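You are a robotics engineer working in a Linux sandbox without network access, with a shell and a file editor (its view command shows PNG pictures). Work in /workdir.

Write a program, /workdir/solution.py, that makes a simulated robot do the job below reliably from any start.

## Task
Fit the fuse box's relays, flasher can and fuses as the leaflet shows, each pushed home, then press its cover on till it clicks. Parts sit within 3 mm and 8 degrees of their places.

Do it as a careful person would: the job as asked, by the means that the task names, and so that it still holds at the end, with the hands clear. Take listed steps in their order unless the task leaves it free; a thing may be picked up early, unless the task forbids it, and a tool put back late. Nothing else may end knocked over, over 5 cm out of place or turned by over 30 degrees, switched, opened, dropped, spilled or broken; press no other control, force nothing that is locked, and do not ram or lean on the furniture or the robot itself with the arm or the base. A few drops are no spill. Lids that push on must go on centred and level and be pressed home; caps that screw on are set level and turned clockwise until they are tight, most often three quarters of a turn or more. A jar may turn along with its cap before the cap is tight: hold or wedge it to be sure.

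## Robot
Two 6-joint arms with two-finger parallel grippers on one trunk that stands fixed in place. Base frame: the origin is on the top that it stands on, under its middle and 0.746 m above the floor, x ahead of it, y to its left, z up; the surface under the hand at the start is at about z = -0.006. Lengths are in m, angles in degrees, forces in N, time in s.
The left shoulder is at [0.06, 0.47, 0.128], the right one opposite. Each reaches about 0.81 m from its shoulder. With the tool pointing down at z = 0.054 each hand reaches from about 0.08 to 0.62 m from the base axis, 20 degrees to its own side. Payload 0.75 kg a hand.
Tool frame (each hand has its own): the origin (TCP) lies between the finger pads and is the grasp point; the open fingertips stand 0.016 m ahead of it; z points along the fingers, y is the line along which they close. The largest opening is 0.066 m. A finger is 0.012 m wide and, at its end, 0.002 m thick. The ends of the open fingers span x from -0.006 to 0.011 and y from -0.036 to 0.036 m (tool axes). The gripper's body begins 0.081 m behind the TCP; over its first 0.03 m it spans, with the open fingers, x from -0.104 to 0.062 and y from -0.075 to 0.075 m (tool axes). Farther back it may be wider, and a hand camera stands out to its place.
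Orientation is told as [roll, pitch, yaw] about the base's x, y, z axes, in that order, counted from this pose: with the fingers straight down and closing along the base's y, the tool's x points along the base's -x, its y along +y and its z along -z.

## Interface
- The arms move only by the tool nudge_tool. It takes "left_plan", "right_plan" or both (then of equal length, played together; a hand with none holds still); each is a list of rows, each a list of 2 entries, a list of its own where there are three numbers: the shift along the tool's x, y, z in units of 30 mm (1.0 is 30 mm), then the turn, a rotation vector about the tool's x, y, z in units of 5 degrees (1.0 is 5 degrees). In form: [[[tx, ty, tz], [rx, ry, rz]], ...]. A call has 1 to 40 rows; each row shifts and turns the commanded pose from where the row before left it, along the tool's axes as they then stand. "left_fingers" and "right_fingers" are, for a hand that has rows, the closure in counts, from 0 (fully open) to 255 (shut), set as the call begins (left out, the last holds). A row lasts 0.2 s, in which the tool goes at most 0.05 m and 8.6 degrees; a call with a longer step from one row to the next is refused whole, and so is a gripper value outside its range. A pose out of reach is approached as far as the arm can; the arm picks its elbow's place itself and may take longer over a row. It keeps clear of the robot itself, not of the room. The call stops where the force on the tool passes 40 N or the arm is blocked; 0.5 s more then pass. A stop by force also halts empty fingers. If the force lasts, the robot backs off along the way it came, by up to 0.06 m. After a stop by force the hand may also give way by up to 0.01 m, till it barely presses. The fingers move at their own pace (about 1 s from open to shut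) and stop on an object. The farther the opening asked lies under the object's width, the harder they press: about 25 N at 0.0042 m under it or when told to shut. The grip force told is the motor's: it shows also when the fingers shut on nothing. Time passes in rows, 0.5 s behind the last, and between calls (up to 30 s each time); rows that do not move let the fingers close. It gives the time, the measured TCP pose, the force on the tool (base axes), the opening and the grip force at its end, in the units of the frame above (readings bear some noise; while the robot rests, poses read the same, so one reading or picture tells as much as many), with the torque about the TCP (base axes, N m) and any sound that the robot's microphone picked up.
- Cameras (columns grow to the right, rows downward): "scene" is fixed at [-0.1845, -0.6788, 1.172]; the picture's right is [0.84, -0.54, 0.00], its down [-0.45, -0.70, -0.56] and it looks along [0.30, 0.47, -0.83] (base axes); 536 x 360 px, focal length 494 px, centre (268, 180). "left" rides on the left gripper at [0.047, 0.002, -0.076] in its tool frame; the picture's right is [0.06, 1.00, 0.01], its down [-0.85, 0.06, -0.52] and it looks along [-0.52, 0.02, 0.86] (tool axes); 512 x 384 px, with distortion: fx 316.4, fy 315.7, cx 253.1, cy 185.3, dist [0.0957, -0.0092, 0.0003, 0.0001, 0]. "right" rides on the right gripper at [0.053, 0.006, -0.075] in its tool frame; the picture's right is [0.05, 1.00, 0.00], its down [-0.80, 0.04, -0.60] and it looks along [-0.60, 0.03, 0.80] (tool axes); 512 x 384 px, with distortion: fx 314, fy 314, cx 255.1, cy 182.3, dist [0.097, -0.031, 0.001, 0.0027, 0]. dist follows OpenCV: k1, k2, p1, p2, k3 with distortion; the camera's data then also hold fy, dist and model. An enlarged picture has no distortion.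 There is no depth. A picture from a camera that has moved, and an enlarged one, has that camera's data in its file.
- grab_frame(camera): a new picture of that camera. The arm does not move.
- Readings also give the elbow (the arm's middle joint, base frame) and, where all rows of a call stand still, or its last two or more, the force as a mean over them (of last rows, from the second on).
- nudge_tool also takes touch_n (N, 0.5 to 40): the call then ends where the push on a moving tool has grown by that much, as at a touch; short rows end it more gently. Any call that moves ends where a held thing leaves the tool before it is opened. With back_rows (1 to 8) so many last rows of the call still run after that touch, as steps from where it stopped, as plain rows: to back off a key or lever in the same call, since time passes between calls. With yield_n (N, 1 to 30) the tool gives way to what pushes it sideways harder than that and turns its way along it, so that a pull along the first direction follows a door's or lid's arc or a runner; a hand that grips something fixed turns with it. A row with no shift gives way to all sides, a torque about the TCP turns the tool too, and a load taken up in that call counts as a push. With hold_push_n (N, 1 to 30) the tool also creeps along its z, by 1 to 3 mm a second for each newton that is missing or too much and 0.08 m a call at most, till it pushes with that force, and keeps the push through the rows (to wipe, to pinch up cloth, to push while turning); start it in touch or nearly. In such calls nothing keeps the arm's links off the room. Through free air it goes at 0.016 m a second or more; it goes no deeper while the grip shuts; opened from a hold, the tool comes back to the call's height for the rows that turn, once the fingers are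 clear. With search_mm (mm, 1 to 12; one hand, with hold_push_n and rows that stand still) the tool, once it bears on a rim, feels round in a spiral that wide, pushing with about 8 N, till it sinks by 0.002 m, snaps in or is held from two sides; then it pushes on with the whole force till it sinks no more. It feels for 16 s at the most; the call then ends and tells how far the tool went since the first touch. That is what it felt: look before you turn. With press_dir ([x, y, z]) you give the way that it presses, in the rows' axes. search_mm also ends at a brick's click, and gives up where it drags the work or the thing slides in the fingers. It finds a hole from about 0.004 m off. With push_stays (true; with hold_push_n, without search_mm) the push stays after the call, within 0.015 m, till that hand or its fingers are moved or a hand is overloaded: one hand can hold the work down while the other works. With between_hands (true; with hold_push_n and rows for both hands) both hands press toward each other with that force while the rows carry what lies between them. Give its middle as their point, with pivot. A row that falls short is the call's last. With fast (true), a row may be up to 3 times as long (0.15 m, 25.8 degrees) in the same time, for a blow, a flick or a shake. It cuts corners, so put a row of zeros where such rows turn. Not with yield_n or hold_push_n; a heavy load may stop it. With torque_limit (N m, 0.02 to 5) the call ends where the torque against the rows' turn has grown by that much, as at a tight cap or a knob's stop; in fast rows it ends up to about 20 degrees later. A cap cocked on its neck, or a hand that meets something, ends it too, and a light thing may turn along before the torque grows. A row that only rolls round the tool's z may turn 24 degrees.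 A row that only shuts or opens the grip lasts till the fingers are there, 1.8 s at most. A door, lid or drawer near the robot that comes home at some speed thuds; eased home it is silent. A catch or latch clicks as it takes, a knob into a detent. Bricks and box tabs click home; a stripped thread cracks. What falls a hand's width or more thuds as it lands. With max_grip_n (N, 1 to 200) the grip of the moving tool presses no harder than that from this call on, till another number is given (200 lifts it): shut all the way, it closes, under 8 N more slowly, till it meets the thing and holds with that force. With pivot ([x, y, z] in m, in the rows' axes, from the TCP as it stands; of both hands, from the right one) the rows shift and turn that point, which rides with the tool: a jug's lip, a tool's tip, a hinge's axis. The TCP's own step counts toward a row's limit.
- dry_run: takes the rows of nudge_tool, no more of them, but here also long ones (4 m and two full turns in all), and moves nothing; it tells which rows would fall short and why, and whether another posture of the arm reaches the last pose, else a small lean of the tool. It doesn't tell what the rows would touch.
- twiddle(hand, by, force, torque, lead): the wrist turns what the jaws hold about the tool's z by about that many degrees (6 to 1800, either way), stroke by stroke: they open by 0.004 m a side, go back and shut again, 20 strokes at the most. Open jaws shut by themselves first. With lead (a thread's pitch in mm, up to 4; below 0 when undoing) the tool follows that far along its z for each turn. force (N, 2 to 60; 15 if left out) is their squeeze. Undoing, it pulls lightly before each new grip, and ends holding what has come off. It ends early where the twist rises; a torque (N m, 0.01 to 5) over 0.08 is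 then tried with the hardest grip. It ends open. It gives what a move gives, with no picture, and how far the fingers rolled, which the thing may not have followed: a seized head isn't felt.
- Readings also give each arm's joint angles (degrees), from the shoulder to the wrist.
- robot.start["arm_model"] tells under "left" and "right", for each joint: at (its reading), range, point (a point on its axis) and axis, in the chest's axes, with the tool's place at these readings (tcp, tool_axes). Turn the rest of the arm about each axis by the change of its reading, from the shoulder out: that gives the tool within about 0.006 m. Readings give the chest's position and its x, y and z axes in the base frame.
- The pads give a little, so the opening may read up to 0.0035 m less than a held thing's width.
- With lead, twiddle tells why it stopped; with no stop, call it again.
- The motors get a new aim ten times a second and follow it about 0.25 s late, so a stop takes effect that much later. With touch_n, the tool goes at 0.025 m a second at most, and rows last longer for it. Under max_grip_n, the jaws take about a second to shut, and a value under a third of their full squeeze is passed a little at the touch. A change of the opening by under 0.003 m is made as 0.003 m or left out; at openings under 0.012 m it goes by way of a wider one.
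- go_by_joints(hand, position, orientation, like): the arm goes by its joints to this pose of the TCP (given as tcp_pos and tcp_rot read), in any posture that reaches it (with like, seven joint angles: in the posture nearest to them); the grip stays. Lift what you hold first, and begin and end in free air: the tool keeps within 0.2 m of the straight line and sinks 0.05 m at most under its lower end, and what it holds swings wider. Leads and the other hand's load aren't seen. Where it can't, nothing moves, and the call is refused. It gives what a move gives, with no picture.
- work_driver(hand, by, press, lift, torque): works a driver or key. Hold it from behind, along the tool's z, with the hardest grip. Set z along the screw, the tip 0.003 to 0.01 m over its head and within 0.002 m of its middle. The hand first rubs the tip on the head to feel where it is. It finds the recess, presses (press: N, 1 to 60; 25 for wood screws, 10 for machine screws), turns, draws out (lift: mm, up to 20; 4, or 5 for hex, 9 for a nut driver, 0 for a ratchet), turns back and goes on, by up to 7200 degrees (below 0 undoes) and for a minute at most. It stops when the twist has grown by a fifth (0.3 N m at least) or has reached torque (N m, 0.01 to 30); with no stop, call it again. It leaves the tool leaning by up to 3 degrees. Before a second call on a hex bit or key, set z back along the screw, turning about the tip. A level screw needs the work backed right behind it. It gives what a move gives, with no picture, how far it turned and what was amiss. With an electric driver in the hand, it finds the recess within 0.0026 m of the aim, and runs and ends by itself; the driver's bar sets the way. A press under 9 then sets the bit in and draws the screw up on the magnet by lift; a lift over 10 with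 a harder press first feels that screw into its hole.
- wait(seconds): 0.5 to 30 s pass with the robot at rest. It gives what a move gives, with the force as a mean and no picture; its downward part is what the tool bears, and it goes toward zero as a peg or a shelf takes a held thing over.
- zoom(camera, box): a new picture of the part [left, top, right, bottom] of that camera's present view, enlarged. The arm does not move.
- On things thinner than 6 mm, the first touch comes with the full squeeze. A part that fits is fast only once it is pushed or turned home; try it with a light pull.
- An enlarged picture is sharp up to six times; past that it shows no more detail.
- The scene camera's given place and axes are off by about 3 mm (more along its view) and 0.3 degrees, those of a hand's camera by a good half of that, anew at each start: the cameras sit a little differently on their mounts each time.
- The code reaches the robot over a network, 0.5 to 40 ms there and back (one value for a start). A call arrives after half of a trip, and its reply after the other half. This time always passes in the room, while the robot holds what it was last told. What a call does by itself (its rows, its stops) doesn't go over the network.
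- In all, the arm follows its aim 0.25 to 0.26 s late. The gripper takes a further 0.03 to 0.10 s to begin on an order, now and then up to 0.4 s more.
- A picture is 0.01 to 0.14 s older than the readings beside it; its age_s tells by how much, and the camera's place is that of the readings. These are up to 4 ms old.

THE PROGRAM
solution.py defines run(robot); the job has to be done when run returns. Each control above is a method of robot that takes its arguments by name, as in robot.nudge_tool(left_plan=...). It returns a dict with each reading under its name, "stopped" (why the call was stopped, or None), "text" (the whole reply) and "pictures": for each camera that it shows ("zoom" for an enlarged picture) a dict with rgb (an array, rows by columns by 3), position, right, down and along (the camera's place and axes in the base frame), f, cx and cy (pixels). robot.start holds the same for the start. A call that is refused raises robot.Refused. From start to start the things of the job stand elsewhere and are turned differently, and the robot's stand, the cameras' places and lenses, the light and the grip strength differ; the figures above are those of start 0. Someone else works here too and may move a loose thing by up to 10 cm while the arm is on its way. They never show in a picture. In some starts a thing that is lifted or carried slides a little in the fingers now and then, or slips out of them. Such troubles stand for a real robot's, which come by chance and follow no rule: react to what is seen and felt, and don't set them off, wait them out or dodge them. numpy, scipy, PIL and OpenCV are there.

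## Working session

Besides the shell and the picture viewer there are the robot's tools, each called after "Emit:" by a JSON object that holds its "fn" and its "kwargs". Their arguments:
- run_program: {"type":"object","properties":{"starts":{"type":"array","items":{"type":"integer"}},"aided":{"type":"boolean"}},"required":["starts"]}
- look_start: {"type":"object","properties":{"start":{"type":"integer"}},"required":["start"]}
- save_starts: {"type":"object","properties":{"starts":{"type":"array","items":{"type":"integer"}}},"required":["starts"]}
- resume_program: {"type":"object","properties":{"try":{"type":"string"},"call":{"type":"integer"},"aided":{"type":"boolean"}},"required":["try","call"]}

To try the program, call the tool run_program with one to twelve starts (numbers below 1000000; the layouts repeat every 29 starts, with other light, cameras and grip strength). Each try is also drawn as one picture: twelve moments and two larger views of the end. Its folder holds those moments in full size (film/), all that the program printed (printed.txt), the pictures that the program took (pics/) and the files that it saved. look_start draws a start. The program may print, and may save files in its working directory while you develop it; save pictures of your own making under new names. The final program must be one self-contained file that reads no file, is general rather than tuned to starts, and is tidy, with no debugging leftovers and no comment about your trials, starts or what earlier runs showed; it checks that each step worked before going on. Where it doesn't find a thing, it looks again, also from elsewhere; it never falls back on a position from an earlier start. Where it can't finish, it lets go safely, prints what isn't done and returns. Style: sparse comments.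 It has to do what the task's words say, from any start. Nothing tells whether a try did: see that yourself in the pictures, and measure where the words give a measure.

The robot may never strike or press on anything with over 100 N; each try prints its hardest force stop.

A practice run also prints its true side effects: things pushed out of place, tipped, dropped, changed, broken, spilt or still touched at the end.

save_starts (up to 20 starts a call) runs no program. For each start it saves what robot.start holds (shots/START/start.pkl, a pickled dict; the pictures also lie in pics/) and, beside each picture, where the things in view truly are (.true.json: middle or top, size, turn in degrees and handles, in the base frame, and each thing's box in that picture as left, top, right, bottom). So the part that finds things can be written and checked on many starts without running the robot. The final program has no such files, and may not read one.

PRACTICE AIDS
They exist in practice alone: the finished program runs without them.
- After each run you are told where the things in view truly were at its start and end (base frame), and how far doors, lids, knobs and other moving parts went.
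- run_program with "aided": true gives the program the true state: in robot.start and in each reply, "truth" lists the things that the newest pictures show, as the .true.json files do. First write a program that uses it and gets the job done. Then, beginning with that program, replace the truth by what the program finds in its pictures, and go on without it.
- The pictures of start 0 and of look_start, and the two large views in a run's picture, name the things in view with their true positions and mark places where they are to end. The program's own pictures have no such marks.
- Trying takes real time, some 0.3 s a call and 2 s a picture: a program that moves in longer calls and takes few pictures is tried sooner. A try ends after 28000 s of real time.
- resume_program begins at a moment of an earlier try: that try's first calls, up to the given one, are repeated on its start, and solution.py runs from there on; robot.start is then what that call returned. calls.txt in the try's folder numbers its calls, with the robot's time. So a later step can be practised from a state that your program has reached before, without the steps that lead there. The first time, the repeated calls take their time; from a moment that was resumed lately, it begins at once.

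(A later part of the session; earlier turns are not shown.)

```bash
cd /workdir && cat tmp/v.py tmp/ed.py tmp/truth.py; ls runs | tail -30; ls runs/015*/ | head -30; cat runs/015*/log.txt | cut -c1-220 | head -150
```

```text
import sys,cv2,numpy as np,glob
# v.py rundir cols scale numbers/ranges
d=glob.glob(f'/workdir/runs/{sys.argv[1]}')[0]; cols=int(sys.argv[2]); sc=float(sys.argv[3]); ns=[]
for a in sys.argv[4:]:
    a=[int(x) for x in a.split('-')]; ns+=range(a[0],a[-1]+1)
ims=[cv2.imread(f'{d}/v{n:03d}.jpg') for n in ns]; ims=[cv2.resize(i,None,fx=sc*min(768/i.shape[1],576/i.shape[0]),fy=sc*min(768/i.shape[1],576/i.shape[0]),interpolation=cv2.INTER_AREA) for i in ims if i is not None]
H=max(i.shape[0] for i in ims); W=max(i.shape[1] for i in ims)
ims=[np.pad(i,((0,H-i.shape[0]),(0,W-i.shape[1]),(0,0))) for i in ims]
while len(ims)%cols: ims.append(ims[0]*0)
cv2.imwrite('/workdir/tmp/m.png',np.vstack([np.hstack(ims[i:i+cols]) for i in range(0,len(ims),cols)]))
def sub(f,a,b,n=1):
    s=open('/workdir/src/'+f).read(); assert a in s,(f,a); open('/workdir/src/'+f,'w').write(s.replace(a,b) if n==0 else s.replace(a,b,n))
def cut(f,a,b,new):
    s=open('/workdir/src/'+f).read(); i=s.index(a); j=s.index(b,i) if b else len(s); open('/workdir/src/'+f,'w').write(s[:i]+new+s[j:])
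import json,sys,glob
def truth(s):
    T=[]
    for c in ['scene','left','right']:
        for t in json.load(open(f'shots/{s}/pics/000_{c}.true.json'))['things']:
            if not any(u['name']==t['name'] and u['centre']==t['centre'] for u in T): T.append(t)
    return T
if __name__=='__main__':
    for s in list(range(31))+[58]:
        T=truth(s)
        print(s,len(T),[ (t['name'][-5:],t['centre'],t['size'],t['yaw']) for t in T if 'box' in t['name']])
        print('     ',sorted(set((t['name'].split()[-1],tuple(t['size']),t['tilt']) for t in T if 'box' not in t['name'])))
002_start1
004_start9
005_start9
006_start9
007_start9
008_start9
009_start9
010_start38
010_start67
010_start9
011_start17
011_start9
012_start9
013_start2
013_start9
014_start9
015_start9
016_start0
016_start22
017_start14
017_start17
017_start19
017_start26
017_start5
017_start6
018_start9
calls.txt
data.pkl
film
film.png
log.txt
pics
printed.txt
solution.py
state0.pkl
state3.pkl
state4.pkl
v001.jpg
v002.jpg
v003.jpg
v004.jpg
v005.jpg
v006.jpg
v007.jpg
v008.jpg
v009.jpg
v010.jpg
v011.jpg
v012.jpg
v013.jpg
v014.jpg
v015.jpg
v016.jpg
v017.jpg
v018.jpg
v019.jpg
[3 79s] v001 3 find 0.73 [ 376.89 -269.5     8.05]
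[3 79s] plan right side 1.2 [1. 0. 0.] [0. 0. 1.] {('l', 'head'): (np.float64(0.0), None), ('r', 'head'): (np.float64(0.8), None)}
[5 81s] v002 5 pre 0.70 [ 0.3 -0.2  3.  -1.4 -1.7  0.5]
[7 82s] v003 7 pre 0.70 [-0.7  1.3 -0.1  0.1 -0.1 -0.4]
[8 84s]   in right err [-1.47 -1.51  0.39 -0.14  0.16  0.32] F [-0.6  1.   1.3] lag [ 0.22 -0.09 -0.4  -0.11 -0.47  0.44] gap 0.0401
[11 88s] meet head 1.2924 [0.26 0.   0.11] [ 57.96  11.93 106.85  48.22  29.52 112.48] [-56.29   8.27 110.09 -50.63  30.9  153.32] 0.0129
[14 92s] v004 14 own 0.74 0.74 [-0.1  0.1 -0.6 -0.  -0.1 -0.1] [-0.1  0.1 -0.6 -0.1 -0.1 -0.1]
[16 93s] v005 16 taker 0.67 [ 0.4  0.3 -0.4  1.4  0.6  0.3]
[17 95s]   in left err [-0.97  0.48 -2.61 -0.17  0.09 -0.08] F [-2.2  3.8  0.1] lag [-0.23 -0.37 -1.25  0.76 -0.12 -1.1 ] gap 0.0445
[18 96s]   in left err [-0.35  0.21  1.05 -0.07  0.08  0.03] F [ 0.9  0.  -2.6] lag [-0.08 -1.69 -1.07  0.28  0.12 -0.46] gap 0.0445
[22 100s] v006 22 giver 0.77 0.72 [ 0.6 -0.9  0.7 -2.6 -0.1  0.5]
[22 100s] saved state0.pkl
[24 106s] v007 24 box 0.84 n140 [ 0.4  0.5  0.3  0.   0.  -0.5]
[25 106s] v008 25 own 0.69 0.74 [ 0.8 -0.7 -0.4  2.5  0.3 -0.5] [ 0.7 -0.9  0.3  3.2  2.  -0.5]
[27 109s]   low left err [-0.25  0.23  0.57  0.09 -0.15 -0.06] F [ 0.8 -1.1  2.2] lag [ 0.17 -0.34 -0.27 -0.14 -0.28  0.17] gap 0.0252
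[28 109s] v009 28 own 0.68 0.74 [-0.1 -0.2  0.2  0.6 -0.4 -0. ] [ 0.  -0.2  0.5  0.5  1.8 -0. ]
[28 109s]   trim [ 0.8  -0.93 -0.    0.08] height 4.8094
[29 110s]   trim [-0.19 -0.8   0.01  0.14] height 4.4201
[30 111s]   trim [-0.2  -0.77  0.01 -0.26] height 4.4203
[31 112s]   trim [ 0.89  1.01 -0.02  0.05] height 4.5832
[32 112s]   trim [ 0.26  0.71 -0.01  0.15] height 4.5971
[33 113s]   trim [-1.41 -1.48  0.01  0.05] height 4.4425
[34 114s]   entered [ 0.7   1.38  8.15 -0.01  1.81  0.05] [-0.6  0.6  1.7]
[35 116s]   again [ 1.3   0.7   7.64 -0.11  1.79  0.14] [ 1.  -1.6  5.8]
[36 117s]   push 14.0 [ 0.29  0.65  4.22 -0.08  2.01  0.43] [-1.4  0.8  9.6] 0.0252 False
[37 118s]   push 20.0 [ 0.14  0.78  2.42 -0.35  1.85  0.41] [ 0.5 -1.1 18. ] 0.0252 False
[38 119s]   push 26.0 [ 0.14  0.84  2.12 -0.25  1.87  0.41] [ 0.  -0.3 20.6] 0.0252 False
[39 120s]   push 32.0 [ 0.29  0.94 -1.57 -0.06  1.92  0.4 ] [ 0.1 -2.  22.1] 0.0252 False
[40 121s]   push 36 [ 0.39  0.94 -1.67 -0.06  1.92  0.4 ] [ 0.8  0.  32.1] 0.0252 False
[41 122s] home (np.float64(-0.0016699003033198677), False)
[45 126s] v010 45 box 0.88 n124 [-1.   0.4  0.3  0.   0.   0.6]
[47 128s] v011 47 find 0.77 [ 281.93 -336.81   10.27]
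[47 128s] plan right side 2.8 [ 1. -0.  0.] [ 0.  0. -1.] {('l', 'head'): (np.float64(4.0), 'foot'), ('r', 'head'): (np.float64(0.0), None)}
[49 131s] v012 49 pre 0.77 [ 2.1  1.   0.7 -0.3 -0.7  0.2]
[51 132s] v013 51 pre 0.78 [-0.2  0.8  0.4  0.  -0.2 -0.4]
[52 134s]   in right err [-0.19 -0.22 -0.12 -0.03  0.11  0.32] F [ 1.5 -0.3  3.2] lag [ 0.09 -0.11 -0.2  -0.1  -0.4   0.15] gap 0.0401
[55 138s] meet foot 1.3568 [0.26 0.   0.11] [ 56.98  11.25 111.63  54.13  27.02 104.5 ] [-57.12  12.11 108.   -52.22  28.65 -24.65] 0.0131
[59 146s] v014 59 own 0.73 0.69 [ 0.   0.1  0.6 -0.3  0.7  0. ] [-0.2  0.1  0.4 -0.3  4.4  0.1]
[61 147s] v015 61 taker 0.64 [ 1.   1.6  0.9 -0.3  1.9 -1.2]
[62 149s]   in left err [-1.28  0.79  0.32  0.02 -0.04 -0.24] F [-2.8  2.9  0.3] lag [-0.32 -0.23 -1.21 -0.03 -0.12 -0.08] gap 0.0449
[66 153s] v016 66 giver 0.86 0.00 [ 0.9 -0.5  1.7  0.4 -2.2 -0. ]
[66 153s] meet head 1.6294 [0.26 0.   0.15] [ -51.06   20.23  124.6  -137.6    63.88   23.62] [ 49.03  18.9  128.3  133.93  65.53 -29.62] 0.0318
[69 159s] v017 69 own 0.72 0.72 [ 0.5 -0.1  1.2 -0.6 -0.4  0. ] [ 0.5 -0.1  1.2 -0.6 -0.4  0. ]
[71 160s] v018 71 taker 0.70 [ 0.1 -0.3  0.2 -0.1  0.3  0.5]
[72 162s]   in right err [ 1.31  0.64 -0.29  0.34 -0.12 -0.26] F [-1.7 -3.4  2.4] lag [ 0.05 -0.43 -1.14 -0.21 -0.2   0.65] gap 0.0442
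[76 166s] v019 76 giver 0.68 0.56 [ 0.7  0.9  1.2 -0.  -0.7 -0.6]
[76 166s] saved state4.pkl
[78 170s] v020 78 box 0.84 n123 [4.2 0.8 0.5 0.  0.  0.3]
[79 170s] v021 79 own 0.66 0.66 [ 0.6 -0.  -0.6 -0.2  0.5  0.6] [ 0.6 -0.  -0.6 -0.1  0.4  0.6]
[81 174s]   low right err [ 1.75  0.95  0.86  0.03 -0.3   0.02] F [0.4 1.3 1.2] lag [ 0.02 -0.27 -0.46  0.19 -0.21 -0.19] gap 0.0252
[82 174s] v022 82 own 0.69 0.69 [ 0.1  0.  -0.2  0.2 -0.1 -0.2] [ 0.1  0.  -0.2  0.2 -0.1 -0.2]
[82 174s]   trim [-1.23  0.05  0.02 -0.25] height 5.6421
[83 175s]   trim [ 0.64  0.3  -0.02  0.1 ] height 5.3435
[84 175s]   trim [ 0.49  0.02 -0.01  0.1 ] height 5.3291
[85 177s]   entered [ 0.25  1.29 10.57 -0.4   0.17 -0.1 ] [-2.9 -5.6  7.7]
[86 178s]   again [ 0.25  1.29 10.57 -0.4   0.17 -0.1 ] [-2.5 -4.4  9.3]
[88 179s] v023 88 own 0.68 0.68 [-0.   0.  -0.  -0.  -0.1 -0. ] [-0.   0.  -0.  -0.  -0.1 -0. ]
[89 180s]   low right err [ 0.5   1.76  1.66  0.1  -0.21 -0.08] F [ 2.6  4.5 -0.6] lag [-0.3  -2.03  0.13  0.14 -0.55 -0.45] gap 0.0252
[90 180s] v024 90 own 0.69 0.69 [ 0.  -0.  -0.   0.1  0.   0. ] [ 0.  -0.  -0.   0.1  0.  -0. ]
[90 180s]   trim [-0.07 -0.57  0.    0.04] height 6.4606
[91 182s]   entered [ 0.26  0.79 10.7  -0.47  0.14 -0.09] [-3.4 -6.5  9.2]
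[92 183s]   again [ 0.26  0.79 10.6  -0.47  0.14 -0.09] [ 0.9  1.1 12.9]
[94 184s] v025 94 own 0.68 0.68 [-0.  -0.   0.1 -0.1  0.   0.1] [-0.  -0.   0.1 -0.1  0.   0.1]
[95 185s]   low right err [ 0.25  0.34 -0.5   0.04 -0.17 -0.1 ] F [0.4 0.3 1.2] lag [-0.34 -0.37 -0.43  0.23 -0.   -0.55] gap 0.0252
[96 185s] v026 96 own 0.68 0.69 [ 0.   0.  -0.1 -0.  -0.  -0.1] [ 0.   0.  -0.1 -0.  -0.  -0.2]
[96 185s]   trim [ 0.06  0.31 -0.   -0.  ] height 4.2651
[97 187s]   entered [-1.42 -0.1   7.34 -0.53  0.45  0.07] [-2.  -2.   1.2]
[98 188s]   push 14.0 [-2.46 -2.21  0.52 -1.21  0.95  0.08] [0.1 1.3 5.7] 0.0252 False
[99 189s]   push 20.0 [-2.33 -2.19  0.37 -0.97  0.69  0.08] [-0.2 -1.8 20.4] 0.0252 False
[100 190s]   push 26.0 [-2.35 -2.3  -0.04 -0.77  0.72  0.18] [-3.  -6.  22.8] 0.0252 False
[101 191s]   push 32.0 [-2.45 -2.   -0.24 -0.77  0.72  0.18] [-2.6 -3.6 27.7] 0.0252 False
[102 192s]   push 36 [-2.45 -2.   -0.24 -0.77  0.72  0.18] [-2.3 -4.4 32.3] 0.0252 False
[103 194s] home (np.float64(-0.00023771317116105112), False)
[107 197s] v027 107 box 0.88 n125 [-2.3 -1.2  0.4 -0.  -0.  -0.5]
[109 199s] v028 109 find 0.67 [ 202.64 -295.44    9.02]
[109 199s] plan right side 1.722 [ 1.   -0.01  0.  ] [0. 0. 1.] {('l', 'head'): (np.float64(0.5), None), ('r', 'head'): (np.float64(0.0), None)}
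[111 204s] v029 111 pre 0.60 [ 0.3  1.1  2.4 -0.7 -0.7 -0.2]
[113 205s] v030 113 pre 0.59 [-0.3  0.2 -0.1  0.3  0.3 -0.1]
[114 207s]   in right err [-0.92 -1.27 -2.43 -0.11  0.03 -0.  ] F [1.2 0.  1.6] lag [ 0.   -0.15 -0.36  0.34  0.03 -0.27] gap 0.0401
[117 211s] meet head 1.5057 [0.26 0.   0.11] [ 58.61  12.45 106.18  47.35  28.64 113.18] [-55.58   7.78 110.1  -50.11  31.13 -26.24] 0.0118
[120 220s] v031 120 own 0.50 0.62 [ 0.3  0.3  1.3  5.6  3.1 -1.2] [ 0.7  0.1 -0.1  8.6  0.  -0.7]
[122 222s] v032 122 taker 0.72 [ 0.3  0.9 -0.5  0.3 -0.5  0.3]
[123 224s]   in left err [-0.53  1.54 -2.18  0.15  0.34 -0.37] F [-2.4  3.7  0.2] lag [-0.47 -0.35 -1.19  0.97 -0.68 -0.81] gap 0.0442
[124 224s]   in left err [ 0.38 -0.38  1.09  0.07 -0.41  0.17] F [-1.4  0.5 -2.5] lag [-0.15 -1.67 -1.02  0.18 -0.13  0.01] gap 0.0442
[128 229s] v033 128 giver 0.66 0.73 [-1.  -1.6 -0.4 -0.   1.4 -2.6]
[128 229s] saved state3.pkl
[131 234s] v034 131 box 0.87 n91 [-1.5 -0.7 -0.1  0.   0.  -0.2]
[132 234s] v035 132 own 0.68 0.69 [-2.5  0.  -1.4  0.4 -0.5  0.1] [-2.5  0.1 -1.3  0.2 -0.4  0.4]
[134 237s]   low left err [ 0.64 -0.4   3.72 -0.39 -0.04  0.19] F [  5.1 -11.1   0. ] lag [ 0.04 -2.03 -0.89  0.17  0.23 -0.14] gap 0.0248
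[135 237s] v036 135 own 0.69 0.69 [-0.   0.   0.1 -0.1  0.   0. ] [-0.   0.   0.1 -0.1  0.   0.1]
[135 237s]   trim [-0.03 -0.68 -0.   -0.19] height 8.3391
[136 238s]   trim [-0.16 -0.53 -0.    0.25] height 7.8587
[137 240s]   entered [ 0.49  0.59 10.08  0.54  0.23 -0.25] [-1.4  3.8  0.8]
[138 241s]   again [ 0.59  0.58  9.28  0.54  0.23 -0.16] [ 1.8 -6.   5.5]
[140 242s] v037 140 own 0.67 0.67 [-0.1 -0.2  0.3  0.4 -0.   0.2] [-0.1 -0.2  0.3  0.5 -0.1  0.4]
[141 243s]   low left err [-0.55 -0.11 -2.89 -0.15 -0.09  0.16] F [  4.2 -10.2   0.1] lag [-0.17 -1.17 -1.95  0.44  1.06 -0.03] gap 0.0248
[142 243s] v038 142 own 0.70 0.70 [ 0.   0.   0.  -0.2  0.1  0.2] [ 0.  -0.  -0.1 -0.  -0.1  0.9]
[142 243s]   trim [ 0.75 -0.26  0.01  0.09] height 1.7412
[143 244s]   trim [0.36 0.42 0.01 0.13] height 4.5801
[144 246s]   entered [ 0.39 -0.63 11.4   0.2  -0.11 -0.13] [ 0.8 -0.6  1.5]
[145 247s]   again [ 0.77 -0.26 10.    0.3  -0.09 -0.13] [-1.4  3.7 -0.1]
[147 248s] v039 147 own 0.67 0.68 [ 0.1  0.4  0.5 -0.7 -0.1 -0.2] [ 0.1  0.4  0.6 -0.9 -0.1 -0.6]
[148 249s]   low left err [ 0.84 -0.88  2.61 -0.11 -0.07  0.12] F [  3.9 -10.6   0.6] lag [ 0.07 -2.1  -0.5   0.16 -0.18  0.2 ] gap 0.0248
[149 249s] v040 149 own 0.69 0.69 [ 0.   0.   0.  -0.2  0.  -0.1] [ 0.   0.   0.  -0.2  0.1 -0.7]
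[149 249s]   trim [-0.12 -0.2  -0.   -0.17] height 7.2328
[150 251s]   entered [ 1.12 -1.39 11.    0.55 -0.01  0.19] [-2.9  7.9  2.7]
[151 252s]   again [ 1.15 -1.44 10.99  0.35 -0.05  0.17] [ 2.2 -6.7 10.1]
[153 253s] v041 153 own 0.68 0.68 [-0.1  0.   0.  -0.  -0.1  0. ] [-0.1  0.   0.  -0.  -0.1  0.1]
[154 254s]   low left err [ 0.9  -0.91 -0.38 -0.17  0.08  0.12] F [  5.4 -12.   -0.1] lag [-0.01 -2.33 -0.24  0.26 -0.12 -0.33] gap 0.0248
[155 254s] v042 155 own 0.71 0.71 [-0.   0.   0.  -0.1 -0.   0. ] [-0.   0.   0.  -0.1 -0.   0.2]
[155 254s]   trim [-0.43  0.07 -0.01 -0.07] height 4.3235
[156 256s]   entered [ 1.14  0.9  10.51  0.29  0.02  0.07] [ 1.  -1.5  3. ]
[157 257s]   again [ 1.12  1.02  8.02  0.31 -0.07 -0.14] [ 2.5 -6.1  5.3]
[159 258s] v043 159 own 0.65 0.66 [ 0.1  0.2 -0.3 -0.6 -0.  -0.1] [ 0.1  0.2 -0.3 -0.6 -0.  -0.9]
[160 259s]   low left err [ 0.86 -1.16  1.63  0.01 -0.19 -0.13] F [  4.1 -10.2   0.5] lag [ 0.07 -2.44  0.13 -0.   -0.48 -0.09] gap 0.0252
[161 259s] v044 161 own 0.68 0.68 [ 0.  -0.  -0.  -0.1  0.   0. ] [ 0.  -0.  -0.1  0.  -0.  -0.6]
[161 259s]   trim [-0.18 -0.22  0.    0.12] height 6.5583
[162 260s]   entered [ 2.11 -0.79 10.78  0.26 -0.13 -0.16] [-2.2  5.3  2.8]
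[163 262s]   again [ 2.09 -0.78 10.79  0.27 -0.23 -0.16] [ 3.1 -7.2 11.6]
[165 263s] v045 165 own 0.67 0.68 [-0.1 -0.   0.   0.1 -0.   0.2] [-0.1 -0.   0.1  0.1 -0.   0.7]
[166 264s]   low left err [-0.19 -1.78  1.3  -0.39  0.    0.14] F [  5.  -10.5   0.1] lag [-0.23 -2.06 -0.58  0.21  0.17 -0.2 ] gap 0.0252
[167 264s] v046 167 own 0.68 0.68 [ 0.   0.  -0.1 -0.1 -0.  -0.1] [ 0.   0.  -0.1 -0.1 -0.  -0.8]
[167 264s]   trim [ 0.77  0.85 -0.01 -0.27] height 6.1936
[168 265s]   trim [ 0.91 -1.2   0.03  0.09] height 6.2948
[169 266s]   trim [-0.54  0.66 -0.03  0.08] height 10.4988
[170 266s]   trim [-0.32  0.8  -0.02 -0.31] height 9.6915
[171 267s]   trim [ 0.3  -1.03  0.02  0.08] height 9.5956
[172 268s]   trim [-0.69  0.62 -0.03  0.08] height 9.5013
[173 269s]   entered [-1.06 -0.85 11.01  0.47 -0.16 -0.1 ] [-2.2  5.3  2.4]
[174 270s]   again [-1.07 -0.82 11.02  0.39 -0.28 -0.11] [ 1.4 -5.  11.1]
[175 271s] Traceback (most recent call last):
  File "solution.py", line 128, in run
    try: job(Counted(robot))
         ~~~^^^^^^^^^^^^^^^^
  File "solution.py", line 1273, in run
    log('home',H.push_home(A,H.set_in(A,seat))); H.let_go(A)
                             ~~~~~~~~^^^^^^^^
  File "solution.py", line 1238, in set_in
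    raise Trouble(f"the {part.kind} doesn't enter its seat")
<run_path>.Trouble: the can doesn't enter its seat

[175 271s] cpu 16.0808
```

View /workdir/start0/pics/000_scene.png

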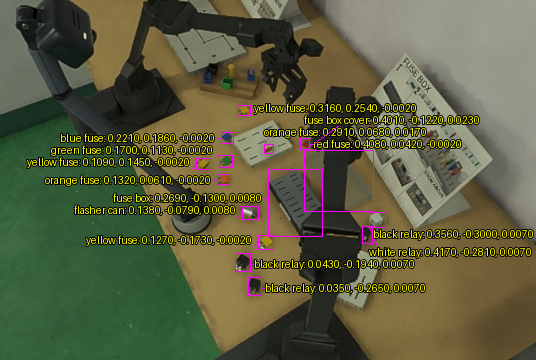

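```bash
cd /workdir && cat src/t7.py; cat runs/018*/log.txt | cut -c1-200 | head -40; cat runs/015*/log.txt | wc -l; cat tmp/off.py; ls tmp; cat shots/0/pics/000_scene.true.json | head -c 1500
```

```text
def run(robot):
    arms,room,box,S=load_state(robot,'/workdir/runs/014_start9/state.pkl'); room.back=0.5
    P=Z*0.04
    for A,xy in ((arms[0],(0.277,-0.05)),(arms[0],(0.25,0.03)),(arms[1],(0.25,-0.15))):
        room.park(A.other)
        T=pose(DOWN,(*xy,0.1)); room.travel(A,A.joints(shift(Z*0.03)@T)); A.glide(T); q0=A.q.copy()
        for method in 'ABCD':
            E=[];Q=[]
            for k in range(7):
                t=A.q.copy(); t[3:]=q0[3:]+room.dice.uniform(-0.4,0.4,3); W=np.array([0,0,0,1,1,1.])
                if method=='A': A.steer([t])
                if method=='C':
                    way=np.sign((t-A.q).round(2)); a=t-sag(A.side,t)+A.bias+way*SLACK; A.play([a]*4); A.bias+=0.6*(t-A.q)
                if method in 'BD':
                    a=t-sag(A.side,t)+A.bias+W*SLACK; A.play([a-W,a-W,a,a] if method=='B' else [a-1.5*W,a]); A.bias+=0.8*(t-A.q)
                E.append(norm(deviation(forward(A.side,A.q),forward(A.side,t),P)[:2])*1000); Q.append(A.q-t)
            log(A.side,q0[2],method,np.array(E),np.sqrt((np.array(Q[1:])**2).mean(0)))
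[10 90s] left 38.413 A [0.86 0.86 1.18 1.6  1.8  0.26 1.12] [0.02 0.08 0.26 0.07 0.2  0.16]
[17 100s] left 38.413 B [0.47 1.25 0.67 1.52 0.6  1.26 0.73] [0.01 0.06 0.5  0.13 0.47 0.08]
[24 109s] left 38.413 C [0.22 2.03 1.55 0.4  0.37 1.09 1.74] [0.02 0.03 0.3  0.03 0.48 0.22]
[31 116s] left 38.413 D [0.32 1.93 1.14 1.27 1.18 0.5  0.78] [0.01 0.04 0.39 0.11 0.3  0.16]
[40 123s] left 76.7532 A [0.39 1.13 0.96 1.92 1.34 1.54 0.61] [0.03 0.07 0.13 0.15 0.26 0.17]
[47 132s] left 76.7532 B [0.65 1.05 1.17 1.8  1.58 1.51 0.92] [0.03 0.05 0.11 0.21 0.23 0.15]
[54 142s] left 76.7532 C [1.6  0.62 0.69 1.3  0.53 1.28 1.06] [0.02 0.04 0.12 0.15 0.16 0.2 ]
[61 148s] left 76.7532 D [1.4  0.92 1.32 0.96 2.42 0.44 0.89] [0.02 0.04 0.06 0.19 0.19 0.26]
[71 159s] right 106.2077 A [0.4  0.97 0.48 0.66 2.44 1.66 1.51] [0.03 0.06 0.06 0.21 0.3  0.21]
[78 168s] right 106.2077 B [0.17 0.59 0.45 0.78 0.68 0.56 0.3 ] [0.02 0.02 0.04 0.08 0.15 0.15]
[85 178s] right 106.2077 C [1.21 1.   1.25 0.41 1.23 1.46 1.12] [0.09 0.04 0.05 0.25 0.21 0.26]
[92 184s] right 106.2077 D [0.89 0.97 0.58 1.16 1.61 1.24 0.73] [0.04 0.02 0.04 0.11 0.22 0.18]
[92 184s] cpu 0.9895
142
exec(open('/workdir/tmp/lib.py').read()); exec(open('/workdir/tmp/dbg.py').read())
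def mk(d):
    v=View(dict(rgb=cv2.imdecode(d['jpg'],1),f=d['f'],cx=d['cx'],cy=d['cy']),d['camera']); v.hidden=np.unpackbits(d['hidden']).reshape(v.hidden.shape); v.d=d; v.number=d['n']; return v
def views(run,tag=None): return {d['n']:mk(d) for d in pickle.load(open(glob.glob(f'/workdir/runs/{run}/data.pkl')[0],'rb'))['views'] if tag is None or d['tag'].startswith(tag)}
def log(*a): print(*a)
s_=open('/workdir/tmp/g2.py').read(); exec(s_[s_.index('def tune'):s_.index('def box(')])
a1.py
a2.py
c1.pkl
c1.py
c2.py
c3.py
cat.py
dbg.py
ed.py
f1.py
f2.py
f3.py
g1.py
g2.py
g3.py
h1.py
k1.py
k2.py
l1.py
l2.py
l3.py
lib.py
m.png
mast.py
mont.py
o5.txt
off.py
p1.py
p2.py
p3.py
p4.py
p5.py
p6.py
truth.py
v.py
{"time_s": 0.0, "things": [{"name": "fuse box", "centre": [0.269, -0.13, 0.008], "size": [0.202, 0.096, 0.028], "yaw": -94.0, "tilt": 0, "foot_top_z": [-0.006, 0.022], "box": [268, 169, 322, 236]}, {"name": "red fuse", "centre": [0.408, 0.042, -0.002], "size": [0.009, 0.028, 0.032], "yaw": 113.0, "tilt": 87, "foot_top_z": [-0.007, 0.003], "box": [300, 138, 309, 149]}, {"name": "yellow fuse", "centre": [0.109, 0.145, -0.002], "size": [0.009, 0.028, 0.032], "yaw": 111.0, "tilt": 87, "foot_top_z": [-0.007, 0.003], "box": [196, 158, 209, 169]}, {"name": "yellow fuse", "centre": [0.316, 0.254, -0.002], "size": [0.009, 0.028, 0.032], "yaw": 178.0, "tilt": 87, "foot_top_z": [-0.007, 0.003], "box": [237, 105, 250, 115]}, {"name": "green fuse", "centre": [0.17, 0.113, -0.002], "size": [0.009, 0.028, 0.032], "yaw": -174.0, "tilt": 87, "foot_top_z": [-0.007, 0.003], "box": [219, 155, 232, 167]}, {"name": "blue fuse", "centre": [0.221, 0.186, -0.002], "size": [0.009, 0.028, 0.032], "yaw": -77.0, "tilt": 87, "foot_top_z": [-0.007, 0.003], "box": [221, 132, 233, 143]}, {"name": "orange fuse",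 "centre": [0.291, 0.068, 0.017], "size": [0.009, 0.028, 0.032], "yaw": 87.0, "tilt": 0, "foot_top_z": [0.002, 0.033], "box": [264, 144, 273, 153]}, {"name": "green fuse", "centre": [0.494, 0.106, -0.002], "size": [0.009, 0.028, 0.032], "yaw": 166.0, "tilt": 87, "foot_top_z": [-0.007, 0.003]}, {"name": "yellow fuse", "centre": [0.127, -0.173, -0.002], "size": [0.009, 0.028, 0.032], "yaw": -174.0, "tilt
```

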